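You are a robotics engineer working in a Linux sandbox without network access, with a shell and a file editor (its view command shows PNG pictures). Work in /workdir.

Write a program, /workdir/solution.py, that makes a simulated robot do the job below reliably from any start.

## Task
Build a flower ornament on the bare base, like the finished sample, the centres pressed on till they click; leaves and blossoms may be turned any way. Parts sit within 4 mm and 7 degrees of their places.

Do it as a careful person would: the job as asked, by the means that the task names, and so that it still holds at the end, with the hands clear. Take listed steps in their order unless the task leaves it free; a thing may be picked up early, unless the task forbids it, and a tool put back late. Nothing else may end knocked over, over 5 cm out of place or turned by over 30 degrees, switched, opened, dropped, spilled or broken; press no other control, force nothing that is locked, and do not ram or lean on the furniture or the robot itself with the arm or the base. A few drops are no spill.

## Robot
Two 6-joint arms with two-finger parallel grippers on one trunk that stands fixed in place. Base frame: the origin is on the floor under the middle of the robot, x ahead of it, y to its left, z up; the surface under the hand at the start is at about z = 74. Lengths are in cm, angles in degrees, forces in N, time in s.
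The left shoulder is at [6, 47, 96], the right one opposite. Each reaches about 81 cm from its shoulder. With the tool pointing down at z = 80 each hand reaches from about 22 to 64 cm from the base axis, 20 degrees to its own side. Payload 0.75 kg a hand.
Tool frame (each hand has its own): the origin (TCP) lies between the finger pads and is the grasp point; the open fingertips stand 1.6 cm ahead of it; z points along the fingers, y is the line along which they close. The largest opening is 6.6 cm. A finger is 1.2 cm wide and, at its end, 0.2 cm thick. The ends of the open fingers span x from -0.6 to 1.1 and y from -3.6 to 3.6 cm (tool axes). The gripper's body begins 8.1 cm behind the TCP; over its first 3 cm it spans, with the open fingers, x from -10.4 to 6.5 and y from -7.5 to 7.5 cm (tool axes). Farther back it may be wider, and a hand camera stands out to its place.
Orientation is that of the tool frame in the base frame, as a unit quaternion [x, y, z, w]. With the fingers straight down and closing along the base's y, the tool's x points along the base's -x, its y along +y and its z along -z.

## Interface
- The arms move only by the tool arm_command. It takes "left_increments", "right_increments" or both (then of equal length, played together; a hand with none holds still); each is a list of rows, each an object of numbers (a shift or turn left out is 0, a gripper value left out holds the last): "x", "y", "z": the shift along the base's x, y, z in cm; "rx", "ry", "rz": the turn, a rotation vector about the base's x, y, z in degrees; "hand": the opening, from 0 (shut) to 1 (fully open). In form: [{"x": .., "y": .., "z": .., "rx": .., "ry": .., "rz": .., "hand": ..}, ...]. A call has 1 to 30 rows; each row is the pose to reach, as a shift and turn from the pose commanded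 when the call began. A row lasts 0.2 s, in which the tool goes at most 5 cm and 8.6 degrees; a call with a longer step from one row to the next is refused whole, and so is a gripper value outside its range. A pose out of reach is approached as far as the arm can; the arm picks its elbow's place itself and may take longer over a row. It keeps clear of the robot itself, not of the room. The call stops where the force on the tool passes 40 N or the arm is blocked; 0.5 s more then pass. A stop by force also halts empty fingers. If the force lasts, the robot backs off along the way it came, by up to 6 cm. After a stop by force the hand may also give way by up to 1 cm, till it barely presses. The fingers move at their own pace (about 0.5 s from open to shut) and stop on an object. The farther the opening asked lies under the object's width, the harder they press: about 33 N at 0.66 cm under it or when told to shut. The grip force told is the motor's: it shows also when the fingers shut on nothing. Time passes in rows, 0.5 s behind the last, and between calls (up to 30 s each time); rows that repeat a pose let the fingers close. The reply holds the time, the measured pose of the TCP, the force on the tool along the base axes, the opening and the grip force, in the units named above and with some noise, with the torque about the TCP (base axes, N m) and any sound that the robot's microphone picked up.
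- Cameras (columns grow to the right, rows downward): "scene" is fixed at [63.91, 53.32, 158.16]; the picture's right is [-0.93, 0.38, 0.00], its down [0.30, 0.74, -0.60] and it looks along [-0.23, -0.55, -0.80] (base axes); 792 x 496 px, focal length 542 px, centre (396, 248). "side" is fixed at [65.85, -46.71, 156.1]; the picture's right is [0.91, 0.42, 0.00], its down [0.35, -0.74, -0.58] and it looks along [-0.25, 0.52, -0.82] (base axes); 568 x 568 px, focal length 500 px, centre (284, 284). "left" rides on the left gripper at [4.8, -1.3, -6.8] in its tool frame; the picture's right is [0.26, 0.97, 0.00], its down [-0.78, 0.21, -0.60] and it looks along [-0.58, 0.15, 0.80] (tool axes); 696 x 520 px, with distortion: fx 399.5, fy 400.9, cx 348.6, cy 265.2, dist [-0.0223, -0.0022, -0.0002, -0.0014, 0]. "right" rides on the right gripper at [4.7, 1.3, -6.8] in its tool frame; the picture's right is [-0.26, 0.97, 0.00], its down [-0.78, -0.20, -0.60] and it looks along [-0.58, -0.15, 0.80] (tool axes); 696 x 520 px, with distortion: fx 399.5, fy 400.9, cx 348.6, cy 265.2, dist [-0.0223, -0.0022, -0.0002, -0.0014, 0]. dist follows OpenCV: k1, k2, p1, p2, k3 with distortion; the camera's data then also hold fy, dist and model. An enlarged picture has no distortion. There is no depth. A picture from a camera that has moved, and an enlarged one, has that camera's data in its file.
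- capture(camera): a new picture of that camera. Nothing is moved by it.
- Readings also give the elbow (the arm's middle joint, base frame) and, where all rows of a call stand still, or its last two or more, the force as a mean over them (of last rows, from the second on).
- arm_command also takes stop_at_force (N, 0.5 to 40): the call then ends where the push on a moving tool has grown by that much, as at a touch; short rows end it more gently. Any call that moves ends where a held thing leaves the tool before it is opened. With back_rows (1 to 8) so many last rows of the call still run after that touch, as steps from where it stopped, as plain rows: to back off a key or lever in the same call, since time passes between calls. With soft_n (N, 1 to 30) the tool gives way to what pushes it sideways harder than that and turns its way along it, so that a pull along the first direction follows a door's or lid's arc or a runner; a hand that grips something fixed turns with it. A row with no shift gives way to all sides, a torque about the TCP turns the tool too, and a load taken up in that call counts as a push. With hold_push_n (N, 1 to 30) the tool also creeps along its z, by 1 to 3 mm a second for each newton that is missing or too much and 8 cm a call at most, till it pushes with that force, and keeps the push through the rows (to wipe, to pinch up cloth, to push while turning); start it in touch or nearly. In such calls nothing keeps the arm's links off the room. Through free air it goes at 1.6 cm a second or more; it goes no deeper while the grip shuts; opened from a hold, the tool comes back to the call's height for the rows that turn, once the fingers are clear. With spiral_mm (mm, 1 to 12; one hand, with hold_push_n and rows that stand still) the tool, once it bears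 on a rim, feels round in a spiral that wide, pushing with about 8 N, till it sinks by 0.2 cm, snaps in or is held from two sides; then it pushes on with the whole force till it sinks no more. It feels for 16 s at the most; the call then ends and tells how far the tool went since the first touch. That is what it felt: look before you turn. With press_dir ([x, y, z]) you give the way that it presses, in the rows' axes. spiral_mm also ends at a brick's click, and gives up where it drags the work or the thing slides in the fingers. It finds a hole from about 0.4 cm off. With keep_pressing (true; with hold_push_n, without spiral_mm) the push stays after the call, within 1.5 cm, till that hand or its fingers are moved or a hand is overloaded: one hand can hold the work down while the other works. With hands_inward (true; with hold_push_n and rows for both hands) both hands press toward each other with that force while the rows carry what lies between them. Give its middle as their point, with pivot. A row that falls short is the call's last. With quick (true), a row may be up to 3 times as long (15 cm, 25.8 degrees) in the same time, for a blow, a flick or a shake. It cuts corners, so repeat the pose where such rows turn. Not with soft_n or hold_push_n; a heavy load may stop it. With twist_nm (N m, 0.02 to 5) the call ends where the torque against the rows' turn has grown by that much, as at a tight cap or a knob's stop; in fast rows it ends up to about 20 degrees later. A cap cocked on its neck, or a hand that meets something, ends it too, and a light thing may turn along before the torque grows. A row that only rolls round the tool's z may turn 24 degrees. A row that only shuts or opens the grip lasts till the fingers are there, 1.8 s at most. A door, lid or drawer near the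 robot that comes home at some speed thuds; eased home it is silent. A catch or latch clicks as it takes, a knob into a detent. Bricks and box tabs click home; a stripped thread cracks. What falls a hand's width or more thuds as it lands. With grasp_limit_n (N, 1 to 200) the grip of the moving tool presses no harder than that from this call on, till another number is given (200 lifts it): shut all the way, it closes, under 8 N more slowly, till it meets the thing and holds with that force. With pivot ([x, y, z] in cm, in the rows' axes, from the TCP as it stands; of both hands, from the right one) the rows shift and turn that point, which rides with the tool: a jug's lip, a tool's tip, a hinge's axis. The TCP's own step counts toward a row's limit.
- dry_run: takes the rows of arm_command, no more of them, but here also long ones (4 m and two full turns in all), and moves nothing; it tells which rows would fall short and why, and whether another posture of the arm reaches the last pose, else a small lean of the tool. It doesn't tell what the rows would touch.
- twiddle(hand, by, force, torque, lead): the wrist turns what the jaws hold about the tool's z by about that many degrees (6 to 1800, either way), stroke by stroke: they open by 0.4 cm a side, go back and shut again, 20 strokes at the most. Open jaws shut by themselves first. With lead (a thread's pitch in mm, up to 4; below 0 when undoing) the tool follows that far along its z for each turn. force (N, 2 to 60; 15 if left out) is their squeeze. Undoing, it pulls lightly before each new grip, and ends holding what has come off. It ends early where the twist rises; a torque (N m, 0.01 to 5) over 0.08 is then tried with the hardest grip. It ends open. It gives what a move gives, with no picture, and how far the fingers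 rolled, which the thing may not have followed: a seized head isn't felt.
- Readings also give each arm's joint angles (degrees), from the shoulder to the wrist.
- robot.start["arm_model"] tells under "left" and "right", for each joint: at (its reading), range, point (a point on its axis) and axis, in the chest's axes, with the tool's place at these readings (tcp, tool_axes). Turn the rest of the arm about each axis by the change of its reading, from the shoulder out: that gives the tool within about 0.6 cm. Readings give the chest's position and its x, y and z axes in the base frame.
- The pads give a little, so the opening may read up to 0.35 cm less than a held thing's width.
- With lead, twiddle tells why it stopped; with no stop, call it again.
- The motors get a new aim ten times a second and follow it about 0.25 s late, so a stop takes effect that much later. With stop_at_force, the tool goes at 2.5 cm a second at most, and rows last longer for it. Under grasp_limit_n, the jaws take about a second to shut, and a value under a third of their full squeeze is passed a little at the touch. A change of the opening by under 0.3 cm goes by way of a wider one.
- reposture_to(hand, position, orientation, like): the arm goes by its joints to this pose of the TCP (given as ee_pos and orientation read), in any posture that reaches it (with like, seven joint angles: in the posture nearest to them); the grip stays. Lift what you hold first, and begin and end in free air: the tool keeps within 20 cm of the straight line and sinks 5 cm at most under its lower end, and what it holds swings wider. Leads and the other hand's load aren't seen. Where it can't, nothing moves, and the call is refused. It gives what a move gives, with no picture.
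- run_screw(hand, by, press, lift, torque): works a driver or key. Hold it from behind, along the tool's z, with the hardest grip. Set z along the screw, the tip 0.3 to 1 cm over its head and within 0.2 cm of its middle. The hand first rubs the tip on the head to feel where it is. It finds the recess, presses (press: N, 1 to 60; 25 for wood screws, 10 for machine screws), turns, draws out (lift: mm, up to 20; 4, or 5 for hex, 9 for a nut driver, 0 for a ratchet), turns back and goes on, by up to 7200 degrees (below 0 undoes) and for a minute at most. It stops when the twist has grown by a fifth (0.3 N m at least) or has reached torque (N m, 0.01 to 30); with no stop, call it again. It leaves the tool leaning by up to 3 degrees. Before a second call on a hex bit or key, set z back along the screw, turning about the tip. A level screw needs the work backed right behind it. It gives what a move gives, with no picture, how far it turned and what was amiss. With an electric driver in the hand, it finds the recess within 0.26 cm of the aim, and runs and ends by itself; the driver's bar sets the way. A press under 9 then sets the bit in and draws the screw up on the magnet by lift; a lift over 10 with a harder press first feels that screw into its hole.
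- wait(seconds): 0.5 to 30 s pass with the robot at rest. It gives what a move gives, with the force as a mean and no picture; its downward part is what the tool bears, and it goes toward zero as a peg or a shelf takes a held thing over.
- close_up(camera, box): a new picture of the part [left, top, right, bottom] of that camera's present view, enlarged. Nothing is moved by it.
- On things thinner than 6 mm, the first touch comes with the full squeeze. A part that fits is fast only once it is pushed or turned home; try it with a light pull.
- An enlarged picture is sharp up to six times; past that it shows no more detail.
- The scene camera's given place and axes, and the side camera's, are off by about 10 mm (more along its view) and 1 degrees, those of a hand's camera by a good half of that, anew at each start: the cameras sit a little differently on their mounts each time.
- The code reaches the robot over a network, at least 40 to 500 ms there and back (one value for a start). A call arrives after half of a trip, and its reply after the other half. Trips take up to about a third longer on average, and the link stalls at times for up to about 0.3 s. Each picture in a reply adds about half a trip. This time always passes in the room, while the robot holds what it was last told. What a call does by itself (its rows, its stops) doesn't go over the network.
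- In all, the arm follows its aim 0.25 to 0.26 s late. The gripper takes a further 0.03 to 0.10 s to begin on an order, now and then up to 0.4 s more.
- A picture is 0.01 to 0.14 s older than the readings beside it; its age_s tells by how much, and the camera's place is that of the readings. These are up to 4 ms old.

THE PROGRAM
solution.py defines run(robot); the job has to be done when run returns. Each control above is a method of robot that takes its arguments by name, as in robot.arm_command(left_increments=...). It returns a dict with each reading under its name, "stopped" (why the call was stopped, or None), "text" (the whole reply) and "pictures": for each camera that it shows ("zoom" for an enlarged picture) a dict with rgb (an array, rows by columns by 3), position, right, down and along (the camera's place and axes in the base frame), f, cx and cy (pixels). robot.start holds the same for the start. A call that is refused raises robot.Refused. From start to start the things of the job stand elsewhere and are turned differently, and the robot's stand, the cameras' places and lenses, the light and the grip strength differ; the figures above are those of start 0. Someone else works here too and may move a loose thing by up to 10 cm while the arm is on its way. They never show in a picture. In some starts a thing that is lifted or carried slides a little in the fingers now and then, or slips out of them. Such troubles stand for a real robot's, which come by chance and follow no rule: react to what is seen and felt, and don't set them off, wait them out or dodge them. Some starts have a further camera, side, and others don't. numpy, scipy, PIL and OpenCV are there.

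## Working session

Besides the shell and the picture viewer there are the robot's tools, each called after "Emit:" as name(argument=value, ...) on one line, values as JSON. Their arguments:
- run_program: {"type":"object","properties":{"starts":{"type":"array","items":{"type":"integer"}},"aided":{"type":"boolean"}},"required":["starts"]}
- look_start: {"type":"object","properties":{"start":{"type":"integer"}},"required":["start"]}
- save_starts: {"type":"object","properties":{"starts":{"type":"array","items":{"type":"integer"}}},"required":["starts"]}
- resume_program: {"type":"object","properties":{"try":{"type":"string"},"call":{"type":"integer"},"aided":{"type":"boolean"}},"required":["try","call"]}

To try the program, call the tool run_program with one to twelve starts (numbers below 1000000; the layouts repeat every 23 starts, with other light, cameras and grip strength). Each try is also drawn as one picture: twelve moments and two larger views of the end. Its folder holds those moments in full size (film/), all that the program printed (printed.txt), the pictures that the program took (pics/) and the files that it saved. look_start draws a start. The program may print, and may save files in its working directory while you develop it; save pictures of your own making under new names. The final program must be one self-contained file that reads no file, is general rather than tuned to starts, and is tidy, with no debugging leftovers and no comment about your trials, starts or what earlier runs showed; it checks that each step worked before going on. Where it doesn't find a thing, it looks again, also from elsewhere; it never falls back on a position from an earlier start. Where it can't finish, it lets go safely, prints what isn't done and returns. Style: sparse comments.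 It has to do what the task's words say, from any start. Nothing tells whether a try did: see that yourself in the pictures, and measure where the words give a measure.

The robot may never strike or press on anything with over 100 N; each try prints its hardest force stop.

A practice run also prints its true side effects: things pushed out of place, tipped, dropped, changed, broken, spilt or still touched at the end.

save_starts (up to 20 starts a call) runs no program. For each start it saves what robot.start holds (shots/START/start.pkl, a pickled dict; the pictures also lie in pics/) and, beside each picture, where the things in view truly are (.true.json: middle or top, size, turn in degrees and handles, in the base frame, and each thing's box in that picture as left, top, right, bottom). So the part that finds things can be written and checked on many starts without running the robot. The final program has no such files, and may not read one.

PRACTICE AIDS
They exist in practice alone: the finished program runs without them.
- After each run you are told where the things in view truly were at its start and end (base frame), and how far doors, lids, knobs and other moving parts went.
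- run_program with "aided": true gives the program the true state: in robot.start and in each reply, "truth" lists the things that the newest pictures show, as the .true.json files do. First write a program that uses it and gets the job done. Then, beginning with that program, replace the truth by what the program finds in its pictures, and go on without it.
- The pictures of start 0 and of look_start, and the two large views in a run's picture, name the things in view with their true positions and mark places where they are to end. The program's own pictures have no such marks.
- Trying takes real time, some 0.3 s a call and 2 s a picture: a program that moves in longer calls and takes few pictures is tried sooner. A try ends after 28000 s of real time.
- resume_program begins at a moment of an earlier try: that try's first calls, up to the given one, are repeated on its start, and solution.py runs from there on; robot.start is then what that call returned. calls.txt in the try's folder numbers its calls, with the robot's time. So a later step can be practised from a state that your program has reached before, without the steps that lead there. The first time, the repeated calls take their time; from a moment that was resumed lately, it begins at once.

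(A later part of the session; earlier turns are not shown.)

Emit:
run_program(starts=[127,128,129,130,131,132,134,135,136,137,144,145])

```text
start 127: the program ran to its end; ended at 1023 s after 585 calls; force stops 0; side effects: none; picture: runs/036_start127/film.png
truly, at the start (base frame, cm): bare clay base middle [45.5, 4.2, 76.2], turned 96.0 degrees; short stem middle [31.2, 24.5, 80.7], turned -79.0 degrees; clay leaf pair middle [54.7, 23.5, 74.5], turned 4.0 degrees; pink clay blossom middle [21.7, 16.3, 74.5], turned -114.0 degrees; tallest stem middle [41.8, 26.5, 82.7], turned -79.0 degrees; clay leaf pair middle [28.4, -8.2, 74.5], turned -90.0 degrees; blue clay blossom middle [20.6, 5.6, 74.5], turned -64.0 degrees; shortest stem middle [36.5, 25.5, 79.7], turned -79.0 degrees; clay leaf pair middle [61.9, -12.6, 74.5], turned 69.0 degrees; white clay blossom middle [53.0, -16.4, 74.5], turned -35.0 degrees; tall stem middle [47.1, 27.6, 81.7], turned -79.0 degrees; clay leaf pair middle [30.4, 1.3, 74.5], turned 116.0 degrees; purple clay blossom middle [32.2, -18.3, 74.5], turned 7.0 degrees; red heart bead middle [52.9, -23.8, 74.6], turned -179.0 degrees; orange heart bead middle [43.4, -18.5, 74.6], turned -49.0 degrees; flower centre middle [53.2, 31.6, 74.7], turned -84.0 degrees
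truly, at the end (base frame, cm): bare clay base middle [45.4, 4.3, 76.2], turned 96.0 degrees; short stem middle [44.2, -6.4, 80.8], turned 124.0 degrees; clay leaf pair middle [41.6, 14.4, 84.2], turned -117.0 degrees; pink clay blossom middle [44.3, -6.4, 85.2], turned 18.0 degrees; tallest stem middle [43.1, 0.5, 82.8], turned 127.0 degrees; clay leaf pair middle [42.7, 7.5, 80.2], turned -65.0 degrees; blue clay blossom middle [43.2, 0.6, 89.2], turned 30.0 degrees; shortest stem middle [42.8, 7.5, 79.8], turned 113.0 degrees; clay leaf pair middle [43.1, 0.5, 86.2], turned 40.0 degrees; white clay blossom middle [42.7, 7.3, 83.2], turned -90.0 degrees; tall stem middle [41.6, 14.4, 81.8], turned -2.0 degrees; clay leaf pair middle [44.2, -6.4, 82.2], turned -175.0 degrees; purple clay blossom middle [41.6, 14.6, 87.2], turned 100.0 degrees; red heart bead middle [48.5, -2.5, 77.8], turned 97.0 degrees; orange heart bead middle [47.1, 11.5, 77.8], turned 95.0 degrees; flower centre middle [44.2, -6.4, 86.5], turned -5.0 degrees
Trying again: the orange heart can't be put on as it is held.
Trying again: the green leaf is not where it was taken to be.
The ornament is finished.

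start 128: the program ran to its end; ended at 1039 s after 602 calls; force stops 0; side effects: none; picture: runs/036_start128/film.png
truly, at the start (base frame, cm): bare clay base middle [51.2, -11.0, 76.2], turned -89.0 degrees; short stem middle [32.7, 8.5, 80.7], turned -90.0 degrees; clay leaf pair middle [34.8, 0.2, 74.5], turned 0.0 degrees; pink clay blossom middle [30.5, -17.2, 74.5], turned -171.0 degrees; tallest stem middle [43.5, 8.6, 82.7], turned -90.0 degrees; clay leaf pair middle [62.3, 8.5, 74.5], turned 161.0 degrees; blue clay blossom middle [30.2, -7.8, 74.5], turned -64.0 degrees; shortest stem middle [38.1, 8.5, 79.7], turned -90.0 degrees; clay leaf pair middle [39.6, -12.1, 74.5], turned 3.0 degrees; white clay blossom middle [62.2, -28.4, 74.5], turned 163.0 degrees; tall stem middle [48.9, 8.6, 81.7], turned -90.0 degrees; clay leaf pair middle [35.6, -32.5, 74.5], turned 173.0 degrees; purple clay blossom middle [62.8, -16.6, 74.5], turned -152.0 degrees; red heart bead middle [43.2, -33.1, 74.6], turned -171.0 degrees; orange heart bead middle [40.9, -21.0, 74.6], turned 162.0 degrees; flower centre middle [58.9, 14.1, 74.7], turned -135.0 degrees
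truly, at the end (base frame, cm): bare clay base middle [51.2, -11.0, 76.2], turned -89.0 degrees; short stem middle [53.3, -0.4, 80.8], turned -93.0 degrees; clay leaf pair middle [53.3, -0.4, 82.2], turned 46.0 degrees; pink clay blossom middle [53.4, -0.4, 85.2], turned -26.0 degrees; tallest stem middle [53.9, -7.4, 82.8], turned -128.0 degrees; clay leaf pair middle [53.9, -7.4, 86.2], turned -142.0 degrees; blue clay blossom middle [53.7, -7.3, 89.2], turned 146.0 degrees; shortest stem middle [53.6, -14.4, 79.8], turned -121.0 degrees; clay leaf pair middle [54.1, -21.4, 84.2], turned 170.0 degrees; white clay blossom middle [53.5, -14.4, 83.2], turned 177.0 degrees; tall stem middle [54.2, -21.4, 81.8], turned -60.0 degrees; clay leaf pair middle [53.6, -14.4, 80.2], turned -4.0 degrees; purple clay blossom middle [54.1, -21.6, 87.2], turned -117.0 degrees; red heart bead middle [48.6, -4.0, 77.8], turned -89.0 degrees; orange heart bead middle [49.0, -18.0, 77.8], turned -88.0 degrees; flower centre middle [53.6, -14.4, 84.5], turned -86.0 degrees
The ornament is finished.

start 129: the program ran to its end; ended at 916 s after 554 calls; force stops 0; side effects: none; picture: runs/036_start129/film.png
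truly, at the start (base frame, cm): bare clay base middle [44.1, 5.2, 76.2], turned -90.0 degrees; short stem middle [28.8, 24.7, 80.7], turned -88.0 degrees; clay leaf pair middle [28.1, 18.6, 74.5], turned 178.0 degrees; pink clay blossom middle [47.4, 34.9, 74.5], turned 109.0 degrees; tallest stem middle [39.6, 25.1, 82.7], turned -88.0 degrees; clay leaf pair middle [31.7, 8.6, 74.5], turned -90.0 degrees; blue clay blossom middle [24.9, 7.0, 74.5], turned -79.0 degrees; shortest stem middle [34.2, 24.9, 79.7], turned -88.0 degrees; clay leaf pair middle [58.4, 26.9, 74.5], turned -84.0 degrees; white clay blossom middle [29.2, -15.8, 74.5], turned 78.0 degrees; tall stem middle [45.0, 25.3, 81.7], turned -88.0 degrees; clay leaf pair middle [26.2, -6.5, 74.5], turned -67.0 degrees; purple clay blossom middle [58.1, -14.8, 74.5], turned 116.0 degrees; red heart bead middle [57.0, -1.4, 74.6], turned -1.0 degrees; orange heart bead middle [33.2, -1.8, 74.6], turned -7.0 degrees; flower centre middle [28.9, 33.6, 74.7], turned 1.0 degrees
truly, at the end (base frame, cm): bare clay base middle [44.1, 5.2, 76.2], turned -90.0 degrees; short stem middle [46.3, 15.7, 80.8], turned 24.0 degrees; clay leaf pair middle [46.7, 8.7, 86.2], turned -44.0 degrees; pink clay blossom middle [46.2, 15.6, 85.2], turned -156.0 degrees; tallest stem middle [46.7, 8.7, 82.8], turned 44.0 degrees; clay leaf pair middle [46.3, 1.7, 80.2], turned 105.0 degrees; blue clay blossom middle [46.8, 8.8, 89.2], turned 56.0 degrees; shortest stem middle [46.4, 1.7, 79.8], turned 110.0 degrees; clay leaf pair middle [46.3, 15.7, 82.2], turned -52.0 degrees; white clay blossom middle [46.4, 1.6, 83.2], turned -60.0 degrees; tall stem middle [46.8, -5.3, 81.8], turned 110.0 degrees; clay leaf pair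 middle [46.9, -5.3, 84.2], turned -171.0 degrees; purple clay blossom middle [46.7, -5.2, 87.2], turned 109.0 degrees; red heart bead middle [41.6, 12.2, 77.8], turned -90.0 degrees; orange heart bead middle [41.7, -1.8, 77.8], turned -89.0 degrees; flower centre middle [46.3, 15.7, 86.5], turned -161.0 degrees
The ornament is finished.

start 130: the program ran to its end; ended at 1027 s after 572 calls; force stops 0; side effects: none; picture: runs/036_start130/film.png
truly, at the start (base frame, cm): bare clay base middle [47.1, 6.2, 76.2], turned -92.0 degrees; short stem middle [31.1, 26.5, 80.7], turned -90.0 degrees; clay leaf pair middle [34.4, 18.1, 74.5], turned 47.0 degrees; pink clay blossom middle [24.4, 19.4, 74.5], turned -83.0 degrees; tallest stem middle [41.9, 26.4, 82.7], turned -90.0 degrees; clay leaf pair middle [35.6, -19.5, 74.5], turned -6.0 degrees; blue clay blossom middle [22.6, -1.3, 74.5], turned -95.0 degrees; shortest stem middle [36.5, 26.4, 79.7], turned -90.0 degrees; clay leaf pair middle [33.1, -6.6, 74.5], turned 149.0 degrees; white clay blossom middle [58.7, -6.3, 74.5], turned 8.0 degrees; tall stem middle [47.3, 26.3, 81.7], turned -90.0 degrees; clay leaf pair middle [46.1, -20.9, 74.5], turned -86.0 degrees; purple clay blossom middle [53.2, -16.9, 74.5], turned -15.0 degrees; red heart bead middle [61.2, 9.2, 74.6], turned 85.0 degrees; orange heart bead middle [19.7, -9.1, 74.6], turned -63.0 degrees; flower centre middle [58.6, 20.0, 74.7], turned 89.0 degrees
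truly, at the end (base frame, cm): bare clay base middle [47.1, 6.2, 76.2], turned -92.0 degrees; short stem middle [49.8, 16.6, 80.8], turned 20.0 degrees; clay leaf pair middle [49.8, 16.6, 82.2], turned -107.0 degrees; pink clay blossom middle [49.9, 16.4, 85.2], turned -36.0 degrees; tallest stem middle [49.9, 9.6, 82.8], turned 44.0 degrees; clay leaf pair middle [50.0, 9.6, 86.2], turned -130.0 degrees; blue clay blossom middle [50.1, 9.6, 89.2], turned -4.0 degrees; shortest stem middle [49.3, 2.6, 79.8], turned 133.0 degrees; clay leaf pair middle [49.3, 2.5, 80.2], turned 134.0 degrees; white clay blossom middle [49.4, 2.7, 83.2], turned 48.0 degrees; tall stem middle [49.4, -4.4, 81.8], turned 6.0 degrees; clay leaf pair middle [49.3, -4.4, 84.2], turned 36.0 degrees; purple clay blossom middle [49.5, -4.5, 87.2], turned -20.0 degrees; red heart bead middle [44.9, 13.3, 77.8], turned -92.0 degrees; orange heart bead middle [44.4, -0.7, 77.8], turned -92.0 degrees; flower centre middle [49.8, 16.6, 86.5], turned 101.0 degrees
The ornament is finished.

start 131: the program ran to its end; ended at 1339 s after 702 calls; force stops 0; side effects: none; picture: runs/036_start131/film.png
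truly, at the start (base frame, cm): bare clay base middle [51.3, -0.5, 76.2], turned -90.0 degrees; short stem middle [31.3, 22.0, 80.7], turned -96.0 degrees; clay leaf pair middle [62.3, 7.3, 74.5], turned -42.0 degrees; pink clay blossom middle [31.4, 10.2, 74.5], turned -91.0 degrees; tallest stem middle [42.1, 20.8, 82.7], turned -96.0 degrees; clay leaf pair middle [55.9, 21.4, 74.5], turned -54.0 degrees; blue clay blossom middle [29.7, 2.0, 74.5], turned -72.0 degrees; shortest stem middle [36.7, 21.4, 79.7], turned -96.0 degrees; clay leaf pair middle [58.5, -19.8, 74.5], turned -54.0 degrees; white clay blossom middle [35.6, -19.2, 74.5], turned -175.0 degrees; tall stem middle [47.4, 20.2, 81.7], turned -96.0 degrees; clay leaf pair middle [39.0, -6.9, 74.5], turned 140.0 degrees; purple clay blossom middle [68.0, -16.6, 74.5], turned -66.0 degrees; red heart bead middle [61.5, -7.5, 74.6], turned -60.0 degrees; orange heart bead middle [28.9, -6.7, 74.6], turned -132.0 degrees; flower centre middle [62.2, 18.8, 74.7], turned 61.0 degrees
truly, at the end (base frame, cm): bare clay base middle [51.2, -0.5, 76.2], turned -90.0 degrees; short stem middle [53.6, 10.0, 80.8], turned 137.0 degrees; clay leaf pair middle [53.6, 10.0, 82.2], turned -64.0 degrees; pink clay blossom middle [53.5, 10.1, 85.2], turned 106.0 degrees; tallest stem middle [53.9, 2.9, 82.8], turned 24.0 degrees; clay leaf pair middle [53.9, 2.9, 86.2], turned -27.0 degrees; blue clay blossom middle [54.0, 3.0, 89.2], turned 29.0 degrees; shortest stem middle [53.5, -4.0, 79.8], turned 142.0 degrees; clay leaf pair middle [53.8, -11.1, 84.2], turned -128.0 degrees; white clay blossom middle [53.6, -4.1, 83.2], turned -39.0 degrees; tall stem middle [53.8, -11.1, 81.8], turned -8.0 degrees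; clay leaf pair middle [53.5, -4.0, 80.2], turned -137.0 degrees; purple clay blossom middle [53.8, -11.2, 87.2], turned -107.0 degrees; red heart bead middle [48.8, 6.5, 77.8], turned -91.0 degrees; orange heart bead middle [48.7, -7.5, 77.8], turned -90.0 degrees; flower centre middle [53.6, 9.9, 86.5], turned 42.0 degrees
Trying again: the green leaf is not where it was taken to be.
Trying again: the purple blossom is not where it was taken to be.
Trying again: the purple blossom does not sit in the fingers as it should.
The ornament is finished.

start 132: the program ran to its end; ended at 1116 s after 593 calls; force stops 0; side effects: none; picture: runs/036_start132/film.png
truly, at the start (base frame, cm): bare clay base middle [50.6, -1.1, 76.2], turned -90.0 degrees; short stem middle [34.7, 17.7, 80.7], turned -87.0 degrees; clay leaf pair middle [32.4, -0.2, 74.5], turned -109.0 degrees; pink clay blossom middle [25.4, 11.4, 74.5], turned -110.0 degrees; tallest stem middle [45.5, 18.3, 82.7], turned -87.0 degrees; clay leaf pair middle [65.5, 20.7, 74.5], turned 54.0 degrees; blue clay blossom middle [25.5, 0.2, 74.5], turned -83.0 degrees; shortest stem middle [40.1, 18.0, 79.7], turned -87.0 degrees; clay leaf pair middle [37.8, -19.8, 74.5], turned 63.0 degrees; white clay blossom middle [63.4, -13.5, 74.5], turned -73.0 degrees; tall stem middle [50.9, 18.6, 81.7], turned -87.0 degrees; clay leaf pair middle [39.3, 3.2, 74.5], turned 127.0 degrees; purple clay blossom middle [45.1, -20.2, 74.5], turned 78.0 degrees; red heart bead middle [52.6, -28.3, 74.6], turned 95.0 degrees; orange heart bead middle [61.0, 7.0, 74.6], turned -15.0 degrees; flower centre middle [23.7, 18.5, 74.7], turned 106.0 degrees
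truly, at the end (base frame, cm): bare clay base middle [50.5, -1.1, 76.2], turned -90.0 degrees; short stem middle [52.9, 9.3, 80.8], turned 129.0 degrees; clay leaf pair middle [52.9, 9.4, 82.2], turned -57.0 degrees; pink clay blossom middle [53.0, 9.4, 85.2], turned 33.0 degrees; tallest stem middle [53.3, 2.3, 82.8], turned 142.0 degrees; clay leaf pair middle [53.2, 2.3, 86.2], turned -22.0 degrees; blue clay blossom middle [53.4, 2.4, 89.2], turned 28.0 degrees; shortest stem middle [52.8, -4.7, 79.8], turned 162.0 degrees; clay leaf pair middle [52.9, -4.7, 80.2], turned -138.0 degrees; white clay blossom middle [52.7, -4.8, 83.2], turned -122.0 degrees; tall stem middle [53.2, -11.6, 81.8], turned -19.0 degrees; clay leaf pair middle [53.2, -11.6, 84.2], turned 14.0 degrees; purple clay blossom middle [53.3, -11.6, 87.2], turned 37.0 degrees; red heart bead middle [48.2, 5.9, 77.8], turned -90.0 degrees; orange heart bead middle [48.1, -8.2, 77.8], turned -91.0 degrees; flower centre middle [53.2, -11.6, 88.5], turned 85.0 degrees
Trying again: the yellow centre lies otherwise than planned.
The ornament is finished.

start 134: the program ran to its end; ended at 1403 s after 635 calls; force stops 0; side effects: none; picture: runs/036_start134/film.png
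truly, at the start (base frame, cm): bare clay base middle [50.7, -13.0, 76.2], turned -92.0 degrees; short stem middle [35.2, 12.0, 80.7], turned -94.0 degrees; clay leaf pair middle [59.8, 12.8, 74.5], turned -48.0 degrees; pink clay blossom middle [27.9, 3.7, 74.5], turned -80.0 degrees; tallest stem middle [46.0, 11.3, 82.7], turned -94.0 degrees; clay leaf pair middle [30.2, -23.8, 74.5], turned -84.0 degrees; blue clay blossom middle [25.6, -6.0, 74.5], turned -80.0 degrees; shortest stem middle [40.6, 11.7, 79.7], turned -94.0 degrees; clay leaf pair middle [32.8, -4.5, 74.5], turned 86.0 degrees; white clay blossom middle [65.0, -21.6, 74.5], turned 145.0 degrees; tall stem middle [51.3, 11.0, 81.7], turned -94.0 degrees; clay leaf pair middle [37.6, -12.2, 74.5], turned -145.0 degrees; purple clay blossom middle [60.1, -33.3, 74.5], turned 93.0 degrees; red heart bead middle [44.5, -35.6, 74.6], turned -112.0 degrees; orange heart bead middle [39.1, -19.0, 74.6], turned 75.0 degrees; flower centre middle [57.2, 18.9, 74.7], turned -107.0 degrees
truly, at the end (base frame, cm): bare clay base middle [50.7, -13.0, 76.2], turned -92.0 degrees; short stem middle [53.4, -2.6, 80.8], turned -104.0 degrees; clay leaf pair middle [53.5, -9.6, 86.2], turned 29.0 degrees; pink clay blossom middle [53.2, -2.7, 85.2], turned -137.0 degrees; tallest stem middle [53.5, -9.6, 82.8], turned -166.0 degrees; clay leaf pair middle [52.8, -16.6, 80.2], turned 6.0 degrees; blue clay blossom middle [53.4, -9.4, 89.2], turned 92.0 degrees; shortest stem middle [52.8, -16.6, 79.8], turned 145.0 degrees; clay leaf pair middle [53.0, -23.6, 84.2], turned -43.0 degrees; white clay blossom middle [52.8, -16.4, 83.2], turned 112.0 degrees; tall stem middle [53.0, -23.6, 81.8], turned -64.0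 degrees; clay leaf pair middle [53.3, -2.5, 82.2], turned 64.0 degrees; purple clay blossom middle [53.2, -23.6, 87.2], turned -10.0 degrees; red heart bead middle [48.5, -6.0, 77.8], turned -92.0 degrees; orange heart bead middle [48.0, -19.9, 77.8], turned -91.0 degrees; flower centre middle [53.5, -9.6, 90.5], turned 130.0 degrees
The ornament is finished.

start 135: the program ran to its end; ended at 964 s after 548 calls; force stops 0; side effects: none; picture: runs/036_start135/film.png
truly, at the start (base frame, cm): bare clay base middle [50.2, 0.7, 76.2], turned -87.0 degrees; short stem middle [37.3, 23.0, 80.7], turned -104.0 degrees; clay leaf pair middle [39.7, -7.6, 74.5], turned -114.0 degrees; pink clay blossom middle [31.1, 11.0, 74.5], turned -91.0 degrees; tallest stem middle [47.8, 20.5, 82.7], turned -104.0 degrees; clay leaf pair middle [37.5, 29.2, 74.5], turned -16.0 degrees; blue clay blossom middle [34.0, 1.1, 74.5], turned -58.0 degrees; shortest stem middle [42.6, 21.7, 79.7], turned -104.0 degrees; clay leaf pair middle [61.3, 18.2, 74.5], turned -25.0 degrees; white clay blossom middle [57.5, -21.2, 74.5], turned 12.0 degrees; tall stem middle [53.1, 19.2, 81.7], turned -104.0 degrees; clay leaf pair middle [66.5, -7.7, 74.5], turned 106.0 degrees; purple clay blossom middle [36.9, -16.0, 74.5], turned -101.0 degrees; red heart bead middle [47.4, -28.4, 74.6], turned -80.0 degrees; orange heart bead middle [25.6, -13.3, 74.6], turned -71.0 degrees; flower centre middle [26.5, 27.7, 74.7], turned -90.0 degrees
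truly, at the end (base frame, cm): bare clay base middle [50.1, 0.8, 76.2], turned -88.0 degrees; short stem middle [51.9, 11.4, 80.8], turned 38.0 degrees; clay leaf pair middle [52.6, -2.6, 80.2], turned -137.0 degrees; pink clay blossom middle [51.8, 11.5, 85.2], turned 152.0 degrees; tallest stem middle [52.6, 4.4, 82.8], turned 124.0 degrees; clay leaf pair middle [51.9, 11.4, 82.2], turned 37.0 degrees; blue clay blossom middle [52.8, 4.5, 89.2], turned 29.0 degrees; shortest stem middle [52.6, -2.6, 79.8], turned 149.0 degrees; clay leaf pair middle [52.6, 4.4, 86.2], turned -23.0 degrees; white clay blossom middle [52.8, -2.7, 83.2], turned -12.0 degrees; tall stem middle [53.2, -9.6, 81.8], turned -59.0 degrees; clay leaf pair middle [53.3, -9.6, 84.2], turned 50.0 degrees; purple clay blossom middle [53.4, -9.6, 87.2], turned -26.0 degrees; red heart bead middle [47.4, 7.7, 77.8], turned -88.0 degrees; orange heart bead middle [48.0, -6.3, 77.8], turned -87.0 degrees; flower centre middle [52.6, 4.4, 90.5], turned 36.0 degrees
The ornament is finished.

start 136: the program ran to its end; ended at 1757 s after 1014 calls; force stops 0; side effects: none; picture: runs/036_start136/film.png
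truly, at the start (base frame, cm): bare clay base middle [51.3, -0.5, 76.2], turned -90.0 degrees; short stem middle [38.1, 18.6, 80.7], turned -89.0 degrees; clay leaf pair middle [63.4, 7.9, 74.5], turned 126.0 degrees; pink clay blossom middle [31.7, 5.4, 74.5], turned 148.0 degrees; tallest stem middle [48.9, 18.7, 82.7], turned -89.0 degrees; clay leaf pair middle [37.8, -19.6, 74.5], turned -1.0 degrees; blue clay blossom middle [36.0, 26.1, 74.5], turned -18.0 degrees; shortest stem middle [43.5, 18.6, 79.7], turned -89.0 degrees; clay leaf pair middle [27.5, -6.4, 74.5], turned 158.0 degrees; white clay blossom middle [57.7, -20.6, 74.5], turned 34.0 degrees; tall stem middle [54.3, 18.8, 81.7], turned -89.0 degrees; clay leaf pair middle [65.0, -11.2, 74.5], turned -72.0 degrees; purple clay blossom middle [45.1, -26.9, 74.5], turned -157.0 degrees; red heart bead middle [63.1, -2.3, 74.6], turned 104.0 degrees; orange heart bead middle [36.8, -4.6, 74.6], turned 51.0 degrees; flower centre middle [23.3, 19.4, 74.7], turned -111.0 degrees
truly, at the end (base frame, cm): bare clay base middle [51.0, -0.5, 76.2], turned -90.0 degrees; short stem middle [53.4, 10.0, 80.8], turned 10.0 degrees; clay leaf pair middle [53.4, 10.0, 82.2], turned 141.0 degrees; pink clay blossom middle [53.5, 10.0, 85.2], turned 14.0 degrees; tallest stem middle [53.8, 3.0, 82.8], turned 150.0 degrees; clay leaf pair middle [53.7, -10.9, 84.2], turned -171.0 degrees; blue clay blossom middle [53.8, 3.1, 89.2], turned 66.0 degrees; shortest stem middle [53.3, -4.0, 79.8], turned 163.0 degrees; clay leaf pair middle [53.8, 3.1, 86.2], turned 47.0 degrees; white clay blossom middle [53.5, -3.9, 83.2], turned 42.0 degrees; tall stem middle [53.7, -11.0, 81.8], turned -25.0 degrees; clay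 leaf pair middle [53.4, -4.0, 80.2], turned -157.0 degrees; purple clay blossom middle [32.5, 7.7, 74.5], turned 76.0 degrees; red heart bead middle [48.7, 6.6, 77.8], turned -91.0 degrees; orange heart bead middle [48.6, -7.5, 77.8], turned -90.0 degrees; flower centre middle [53.3, -4.0, 84.5], turned 32.0 degrees
Trying again: the right arm was stopped: stopped in row 24 (right hand): the held thing left the tool; the commanded pose is now the measured one.
Trying again: the green leaf is not where it was taken to be.
Trying again: the purple blossom does not sit in the fingers as it should.
Trying again: the purple blossom does not sit in the fingers as it should.
Trying again: the purple blossom does not sit in the fingers as it should.
Trying again: the purple blossom does not sit in the fingers as it should.
Trying again: the purple blossom does not sit in the fingers as it should.
Trying again: the purple blossom does not sit in the fingers as it should.
Trying again: the purple blossom does not sit in the fingers as it should.
Trying again: the purple blossom does not sit in the fingers as it should.
Trying again: the purple blossom does not sit in the fingers as it should.
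Trying again: the purple blossom does not sit in the fingers as it should.
Trying again: the purple blossom does not sit in the fingers as it should.
Trying again: the purple blossom does not sit in the fingers as it should.
Trying again: the purple blossom does not sit in the fingers as it should.
Trying again: the purple blossom does not sit in the fingers as it should.
Trying again: the purple blossom does not sit in the fingers as it should.
Trying again: the purple blossom does not sit in the fingers as it should.
Trying again: the purple blossom does not sit in the fingers as it should.
Trying again: the purple blossom does not sit in the fingers as it should.
Not done: the blossom on the 13.6 cm stem, the centre on the 13.6 cm stem.

start 137: the program ran to its end; ended at 1254 s after 602 calls; force stops 0; side effects: none; picture: runs/036_start137/film.png
truly, at the start (base frame, cm): bare clay base middle [51.3, -10.5, 76.2], turned -90.0 degrees; short stem middle [28.1, 9.6, 80.7], turned -84.0 degrees; clay leaf pair middle [34.2, -27.0, 74.5], turned 10.0 degrees; pink clay blossom middle [30.1, -0.2, 74.5], turned -100.0 degrees; tallest stem middle [38.9, 10.7, 82.7], turned -84.0 degrees; clay leaf pair middle [34.5, -11.4, 74.5], turned 29.0 degrees; blue clay blossom middle [30.5, -19.6, 74.5], turned -21.0 degrees; shortest stem middle [33.5, 10.2, 79.7], turned -84.0 degrees; clay leaf pair middle [64.3, -11.7, 74.5], turned -26.0 degrees; white clay blossom middle [60.8, -34.2, 74.5], turned -162.0 degrees; tall stem middle [44.3, 11.3, 81.7], turned -84.0 degrees; clay leaf pair middle [37.1, -35.3, 74.5], turned 159.0 degrees; purple clay blossom middle [49.6, -31.1, 74.5], turned 29.0 degrees; red heart bead middle [67.0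, -21.6, 74.6], turned 28.0 degrees; orange heart bead middle [40.2, -20.3, 74.6], turned 15.0 degrees; flower centre middle [64.3, -4.7, 74.7], turned -38.0 degrees
truly, at the end (base frame, cm): bare clay base middle [51.2, -10.5, 76.2], turned -90.0 degrees; short stem middle [53.5, 0.0, 80.8], turned 168.0 degrees; clay leaf pair middle [53.9, -6.9, 86.2], turned -150.0 degrees; pink clay blossom middle [53.3, 0.0, 85.2], turned -154.0 degrees; tallest stem middle [53.9, -7.0, 82.8], turned -121.0 degrees; clay leaf pair middle [54.0, -20.9, 84.2], turned 174.0 degrees; blue clay blossom middle [53.9, -6.8, 89.2], turned 112.0 degrees; shortest stem middle [53.6, -13.9, 79.8], turned -168.0 degrees; clay leaf pair middle [53.5, 0.0, 82.2], turned 44.0 degrees; white clay blossom middle [53.4, -14.0, 83.2], turned -172.0 degrees; tall stem middle [54.0, -20.9, 81.8], turned -68.0 degrees; clay leaf pair middle [53.5, -13.9, 80.2], turned -1.0 degrees; purple clay blossom middle [53.9, -21.1, 87.2], turned -115.0 degrees; red heart bead middle [48.8, -3.5, 77.8], turned -89.0 degrees; orange heart bead middle [48.9, -17.5, 77.8], turned -89.0 degrees; flower centre middle [53.6, -13.9, 84.5], turned -23.0 degrees
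The ornament is finished.

start 144: the program ran to its end; ended at 1076 s after 657 calls; force stops 0; side effects: none; picture: runs/036_start144/film.png
truly, at the start (base frame, cm): bare clay base middle [46.4, -5.8, 76.2], turned -91.0 degrees; short stem middle [42.9, 14.1, 80.7], turned -91.0 degrees; clay leaf pair middle [46.8, 20.4, 74.5], turned 160.0 degrees; pink clay blossom middle [33.9, -1.1, 74.5], turned -76.0 degrees; tallest stem middle [53.7, 14.0, 82.7], turned -91.0 degrees; clay leaf pair middle [31.6, 16.0, 74.5], turned -166.0 degrees; blue clay blossom middle [37.7, -27.8, 74.5], turned 18.0 degrees; shortest stem middle [48.3, 14.0, 79.7], turned -91.0 degrees; clay leaf pair middle [23.5, 4.7, 74.5], turned 105.0 degrees; white clay blossom middle [58.6, -14.6, 74.5], turned 26.0 degrees; tall stem middle [59.1, 13.9, 81.7], turned -91.0 degrees; clay leaf pair middle [33.4, -16.0, 74.5], turned -147.0 degrees; purple clay blossom middle [50.9, -24.7, 74.5], turned 94.0 degrees; red heart bead middle [58.8, -26.1, 74.6], turned -7.0 degrees; orange heart bead middle [57.3, -5.5, 74.6], turned 145.0 degrees; flower centre middle [18.9, 1.4, 74.7], turned 0.0 degrees
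truly, at the end (base frame, cm): bare clay base middle [46.4, -5.8, 76.2], turned -91.0 degrees; short stem middle [48.9, 4.7, 80.8], turned -19.0 degrees; clay leaf pair middle [49.2, -2.3, 86.2], turned 150.0 degrees; pink clay blossom middle [49.0, 4.5, 85.2], turned -72.0 degrees; tallest stem middle [49.2, -2.3, 82.8], turned -119.0 degrees; clay leaf pair middle [48.9, 4.7, 82.2], turned -46.0 degrees; blue clay blossom middle [49.1, -2.2, 89.2], turned 153.0 degrees; shortest stem middle [48.6, -9.3, 79.8], turned -65.0 degrees; clay leaf pair middle [48.9, -16.3, 84.2], turned 36.0 degrees; white clay blossom middle [48.7, -9.4, 83.2], turned -67.0 degrees; tall stem middle [48.9, -16.3, 81.8], turned -52.0 degrees; clay leaf pair middle [48.6, -9.3, 80.2], turned 19.0 degrees; purple clay blossom middle [49.0, -16.4, 87.2], turned -36.0 degrees; red heart bead middle [44.2, 1.3, 77.8], turned -91.0 degrees; orange heart bead middle [43.8, -12.7, 77.8], turned -91.0 degrees; flower centre middle [49.2, -2.3, 90.5], turned -152.0 degrees
Trying again: the left arm was stopped: stopped in row 8 (left hand): the held thing left the tool; the commanded pose is now the measured one.
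The ornament is finished.

start 145: the program ran to its end; ended at 1277 s after 673 calls; force stops 0; side effects: none; picture: runs/036_start145/film.png
truly, at the start (base frame, cm): bare clay base middle [52.6, -12.4, 76.2], turned -89.0 degrees; short stem middle [34.9, 10.2, 80.7], turned -93.0 degrees; clay leaf pair middle [63.0, -6.0, 74.5], turned 114.0 degrees; pink clay blossom middle [41.3, -0.1, 74.5], turned -30.0 degrees; tallest stem middle [45.7, 9.7, 82.7], turned -93.0 degrees; clay leaf pair middle [32.0, -6.5, 74.5], turned -140.0 degrees; blue clay blossom middle [31.0, -28.1, 74.5], turned -83.0 degrees; shortest stem middle [40.3, 10.0, 79.7], turned -93.0 degrees; clay leaf pair middle [45.6, 17.2, 74.5], turned 71.0 degrees; white clay blossom middle [67.9, -20.5, 74.5], turned 136.0 degrees; tall stem middle [51.1, 9.4, 81.7], turned -93.0 degrees; clay leaf pair middle [40.6, -12.2, 74.5], turned 108.0 degrees; purple clay blossom middle [41.6, -24.3, 74.5], turned 170.0 degrees; red heart bead middle [45.1, -37.2, 74.6], turned 60.0 degrees; orange heart bead middle [32.9, -18.5, 74.6], turned -73.0 degrees; flower centre middle [63.7, 11.1, 74.7], turned 10.0 degrees
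truly, at the end (base frame, cm): bare clay base middle [52.6, -12.4, 76.2], turned -88.0 degrees; short stem middle [54.6, -1.8, 80.8], turned -137.0 degrees; clay leaf pair middle [55.0, -15.8, 80.2], turned 177.0 degrees; pink clay blossom middle [54.6, -2.0, 85.2], turned -63.0 degrees; tallest stem middle [55.2, -8.8, 82.8], turned -159.0 degrees; clay leaf pair middle [55.6, -22.8, 84.2], turned 144.0 degrees; blue clay blossom middle [55.4, -8.7, 89.2], turned 29.0 degrees; shortest stem middle [55.0, -15.8, 79.8], turned -126.0 degrees; clay leaf pair middle [55.2, -8.8, 86.2], turned 43.0 degrees; white clay blossom middle [54.9, -15.9, 83.2], turned -148.0 degrees; tall stem middle [55.6, -22.8, 81.8], turned -66.0 degrees; clay leaf pair middle [54.6, -1.8, 82.2], turned -133.0 degrees; purple clay blossom middle [55.8, -22.9, 87.2], turned -9.0 degrees; red heart bead middle [50.0, -5.5, 77.8], turned -88.0 degrees; orange heart bead middle [50.3, -19.4, 77.8], turned -87.0 degrees; flower centre middle [54.6, -1.8, 86.5], turned 14.0 degrees
Trying again: the green leaf did not come to rest between the fingers.
Trying again: the green leaf lies otherwise than planned.
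Trying again: the purple blossom does not sit in the fingers as it should.
The ornament is finished.
```

```bash
cd /workdir; cp -r src old/src_036; for s in 136 131 145; do grep -n -B3 "does not sit" runs/036_start$s/log.txt | cut -c1-190 | head -16; echo; done; grep -n -A22 "MOVE the purple" runs/036_start136/log.txt | head -60 | cut -c1-190
```

```text
456-[495 862]   at part [-0.03  0.1  -0.02]
457-[498 866]   hold 5.51 [ 0.02  0.07  0.02 -0.13 -0.11  0.41] [0.68 0.63 0.61 0.56]
458-[500 871]   hold 5.51 [-0.    0.01 -0.    0.22 -0.29  0.19] [0.29 0.24 0.21 0.16]
459:[500 871] FAILED the purple blossom does not sit in the fingers as it should
--
468-[518 903]   at part [-0.1   0.01 -0.04]
469-[521 906]   hold 5.48 [0.04 0.05 0.01 0.08 0.09 0.2 ] [0.98]
470-[523 910]   hold 5.50 [ 0.12  0.    0.07  0.08 -1.44  0.09] [0.26 0.22 0.21 0.17]
471:[523 910] FAILED the purple blossom does not sit in the fingers as it should
--
481-[542 944]   at part [0.02 0.01 0.08]
482-[545 947]   hold 5.48 [-0.05 -0.04  0.01 -0.23 -0.07 -0.08] [0.93]
483-[547 952]   hold 5.48 [ 0.01 -0.01 -0.01 -0.01  0.16  0.34] [0.28 0.23 0.21 0.16]
484:[547 952] FAILED the purple blossom does not sit in the fingers as it should
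--
492-[564 983]   at part [-0.06  0.03  0.07]

441-[493 954]   at part [-0.03  0.06  0.07]
442-[496 958]   hold 5.50 [ 0.04 -0.01  0.13  1.05 -0.53  2.19] [0.45 0.42 0.41 0.36]
443-[498 962]   hold 5.50 [ 0.02  0.06  0.01 -0.62  0.71 -1.36] [0.3  0.24 0.22 0.17]
444:[498 962] FAILED the purple blossom does not sit in the fingers as it should

420-[444 852]   land [0.12 0.1  0.06] [ 0.05  0.2  -0.11 -0.14  0.29  0.22] [-3.1 -1.5  1.9]
421-[444 852]   at part [0.12 0.1  0.06]
422-[447 856]   hold 5.51 [ 0.01 -0.07  0.05  0.3   0.47  0.45] [0.26 0.21 0.18 0.11]
423:[447 856] FAILED the purple blossom does not sit in the fingers as it should

450:[488 846] MOVE the purple blossom [ 44.61 -26.62  74.08] -0.01 right (288, 0.57, 0.0) 26 to the blossom on the 13.6 cm stem 
451-[490 852]   locate blossom [ 44.98 -26.66  74.07] -13.63 0.99 19.96 0.99 lean 0.28 anchor [-0.   -0.04 -0.02]
452-[492 855]   locate blossom [ 44.98 -26.72  74.07] -13.67 0.98 18.41 0.98 lean 0.33 anchor [-0.02 -0.04 -0.06]
453-[493 858]   land [-0.   -0.06 -0.03] [-0.04  0.    0.08 -0.05 -0.05  0.24] [-0.7 -0.8  1. ]
454-[494 860]   land [-0.2  -0.04 -0.11] [ 0.04 -0.08  0.42 -0.11 -0.27  0.39] [-2.5 -2.2  1.4]
455-[495 862]   land [-0.03  0.1  -0.02] [ 0.1   0.01  0.27 -0.07 -0.11  0.23] [-1.2 -1.   1.6]
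456-[495 862]   at part [-0.03  0.1  -0.02]
457-[498 866]   hold 5.51 [ 0.02  0.07  0.02 -0.13 -0.11  0.41] [0.68 0.63 0.61 0.56]
458-[500 871]   hold 5.51 [-0.    0.01 -0.    0.22 -0.29  0.19] [0.29 0.24 0.21 0.16]
459-[500 871] FAILED the purple blossom does not sit in the fingers as it should
460-[510 887] check base [(np.float64(48.89247867433225), array([-0.04, -0.26,  0.  ,  0.  ,  0.  , -0.  ])), (np.float64(56.92078509642587), array([-0.03, -0.26,  0.  ,  0.  ,  0.  , -0.  ]
461-[511 887]   spot the purple blossom [37.43 -0.81 75.59] 32.47 1.04 16.69 0.96
462:[511 887] MOVE the purple blossom [37.3  -0.89 75.06] -0.03 right (0, 0.57, 0.0) 26 to the blossom on the 13.6 cm stem 
463-[513 893]   locate blossom [36.97 -0.12 74.21] 32.80 0.98 20.07 0.98 lean 0.34 anchor [-0.02 -0.08 -0.08]
464-[515 896]   locate blossom [37.02 -0.07 74.17] 32.64 0.98 18.60 0.98 lean 0.26 anchor [-0.02 -0.08 -0.09]
465-[516 898]   land [0.15 0.16 0.18] [-0.07  0.07 -0.49  0.32  0.28 -0.03] [-0.7 -0.9  0.3]
466-[517 901]   land [-0.24 -0.22 -0.23] [-0.02  0.01 -0.08  0.25  0.11  0.05] [-1.6 -3.5  2.2]
467-[518 903]   land [-0.1   0.01 -0.04] [ 0.01  0.05 -0.16  0.46  0.26 -0.25] [-0.9 -2.1  1.1]
468-[518 903]   at part [-0.1   0.01 -0.04]
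469-[521 906]   hold 5.48 [0.04 0.05 0.01 0.08 0.09 0.2 ] [0.98]
470-[523 910]   hold 5.50 [ 0.12  0.    0.07  0.08 -1.44  0.09] [0.26 0.22 0.21 0.17]
471-[523 910] FAILED the purple blossom does not sit in the fingers as it should
472-[533 926] check base [(np.float64(48.983836144704114), array([-0.04, -0.26,  0.  ,  0.  ,  0.  , -0.  ])), (np.float64(57.28420748163117), array([-0.03, -0.26,  0.  ,  0.  ,  0.  , -0.  
473-[534 926]   spot the purple blossom [37.49  0.09 74.55] -40.07 0.37 16.52 0.96
474:[534 926] MOVE the purple blossom [37.37  0.19 74.02] -0.01 right (108, -0.57, 0.0) 26 to the blossom on the 13.6 cm stem 
475-[536 931]   locate blossom [37.13  0.2  74.11] -40.13 0.97 19.56 0.97 lean 0.29 anchor [-0.   -0.02  0.01]
476-[538 934]   locate blossom [37.16  0.28 74.07] -40.20 0.98 20.03 0.98 lean 0.24 anchor [ 0.   -0.02  0.  ]
477-[539 937]   land [ 0.08 -0.23 -0.04] [-0.26  0.05 -0.22  0.2   0.78 -0.4 ] [0.6 0.4 1.5]
478-[540 939]   land [ 0.13 -0.24 -0.18] [-0.33  0.11 -0.14 -0.33  0.74  0.07] [-1.9 -1.5  2.4]
479-[541 942]   land [0.17 0.04 0.12] [-0.38  0.05 -0.06 -0.23  0.47  0.01] [-1.9 -2.3  0.6]
480-[542 944]   land [0.02 0.01 0.08] [-0.44  0.02 -0.09  0.11  0.57 -0.32] [-1.6 -2.5  1.4]
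481-[542 944]   at part [0.02 0.01 0.08]
482-[545 947]   hold 5.48 [-0.05 -0.04  0.01 -0.23 -0.07 -0.08] [0.93]
483-[547 952]   hold 5.48 [ 0.01 -0.01 -0.01 -0.01  0.16  0.34] [0.28 0.23 0.21 0.16]
484-[547 952] FAILED the purple blossom does not sit in the fingers as it should
485-[557 968] check base [(np.float64(48.99123057222319), array([-0.04, -0.26,  0.  ,  0.  ,  0.  , -0.  ])), (np.float64(56.836528150967425), array([-0.03, -0.26,  0.  ,  0.  ,  0.  , -0.  
486-[558 968]   spot the purple blossom [34.76  6.41 75.47] 1.13 0.83 16.18 0.95
487:[558 968] MOVE the purple blossom [34.61  6.42 74.93] -0.01 right (36, -0.57, 0.0) 26 to the blossom on the 13.6 cm stem 
488-[560 975]   locate blossom [34.28  7.16 74.23] 1.38 0.99 19.66 0.99 lean 0.19 anchor [-0.01 -0.08 -0.07]
489-[562 978]   locate blossom [34.28  7.2  74.18] 1.37 0.98 20.19 0.98 lean 0.20 anchor [-0.01 -0.08 -0.08]
490-[563 980]   land [-0.05 -0.07 -0.05] [ 0.07  0.08 -0.15 -0.09  0.43  0.09] [0.5 1.9 1.1]
491-[564 983]   land [-0.06  0.03  0.07] [ 0.12 -0.01 -0.04 -0.17  0.35  0.27] [-2.1 -4.6  0.6]
492-[564 983]   at part [-0.06  0.03  0.07]
493-[567 986]   hold 5.50 [ 0.12  0.17  0.1   0.52  0.1  -0.08] [0.97]
494-[569 990]   hold 5.50 [ 0.01 -0.02 -0.    0.03  0.09  0.04] [0.28 0.23 0.2  0.15]
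495-[569 990] FAILED the purple blossom does not sit in the fingers as it should
496-[579 1006] check base [(np.float64(49.005337461093106), array([-0.04, -0.26,  0.  ,  0.  ,  0.  , -0.  ])), (np.float64(56.33838031027906), array([-0.03, -0.26,  0.  ,  0.  ,  0.  , -0. 
497-[580 1006]   spot the purple blossom [34.44  6.38 75.35] 0.97 0.89 16.17 0.95
498:[580 1006] MOVE the purple blossom [34.29  6.39 74.82] -0.02 right (36, -0.57, 0.0) 26 to the blossom on the 13.6 cm stem 
499-[582 1013]   locate blossom [33.94  7.04 74.21] 1.10 0.98 19.58 0.98 lean 0.20 anchor [-0.02 -0.07 -0.06]
500-[584 1016]   locate blossom [33.96  7.08 74.16] 1.14 0.98 20.06 0.98 lean 0.22 anchor [-0.01 -0.07 -0.07]
501-[585 1018]   land [-0.02 -0.19 -0.14] [-0.05 -0.12  0.48 -0.1  -0.26  0.32] [-0.2  0.9  0.5]
502-[586 1021]   land [-0.29  0.04 -0.02] [ 0.09 -0.22  0.69 -0.06 -0.38  0.29] [-1.2 -4.1  2.1]
503-[587 1023]   land [-0.22  0.14 -0.  ] [ 0.19 -0.21  0.67  0.07 -0.42  0.23] [-1.8 -4.4  0.8]
504-[588 1025]   land [-0.1   0.11  0.12] [ 0.25 -0.29  0.73  0.04 -0.5   0.31] [-2.1 -3.8  1.5]
505-[589 1028]   land [-0.04 -0.02 -0.06] [ 0.24 -0.28  0.76  0.14 -0.53  0.12] [-1.3 -3.4  2.1]
506-[589 1028]   at part [-0.04 -0.02 -0.06]
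507-[592 1031]   hold 5.49 [-0.03  0.06  0.04  0.53  0.17  0.14] [0.96]
508-[594 1035]   hold 5.49 [ 0.   -0.02 -0.    0.12  0.08  0.14] [0.3  0.25 0.22 0.17]
509-[594 1035] FAILED the purple blossom does not sit in the fingers as it should
```

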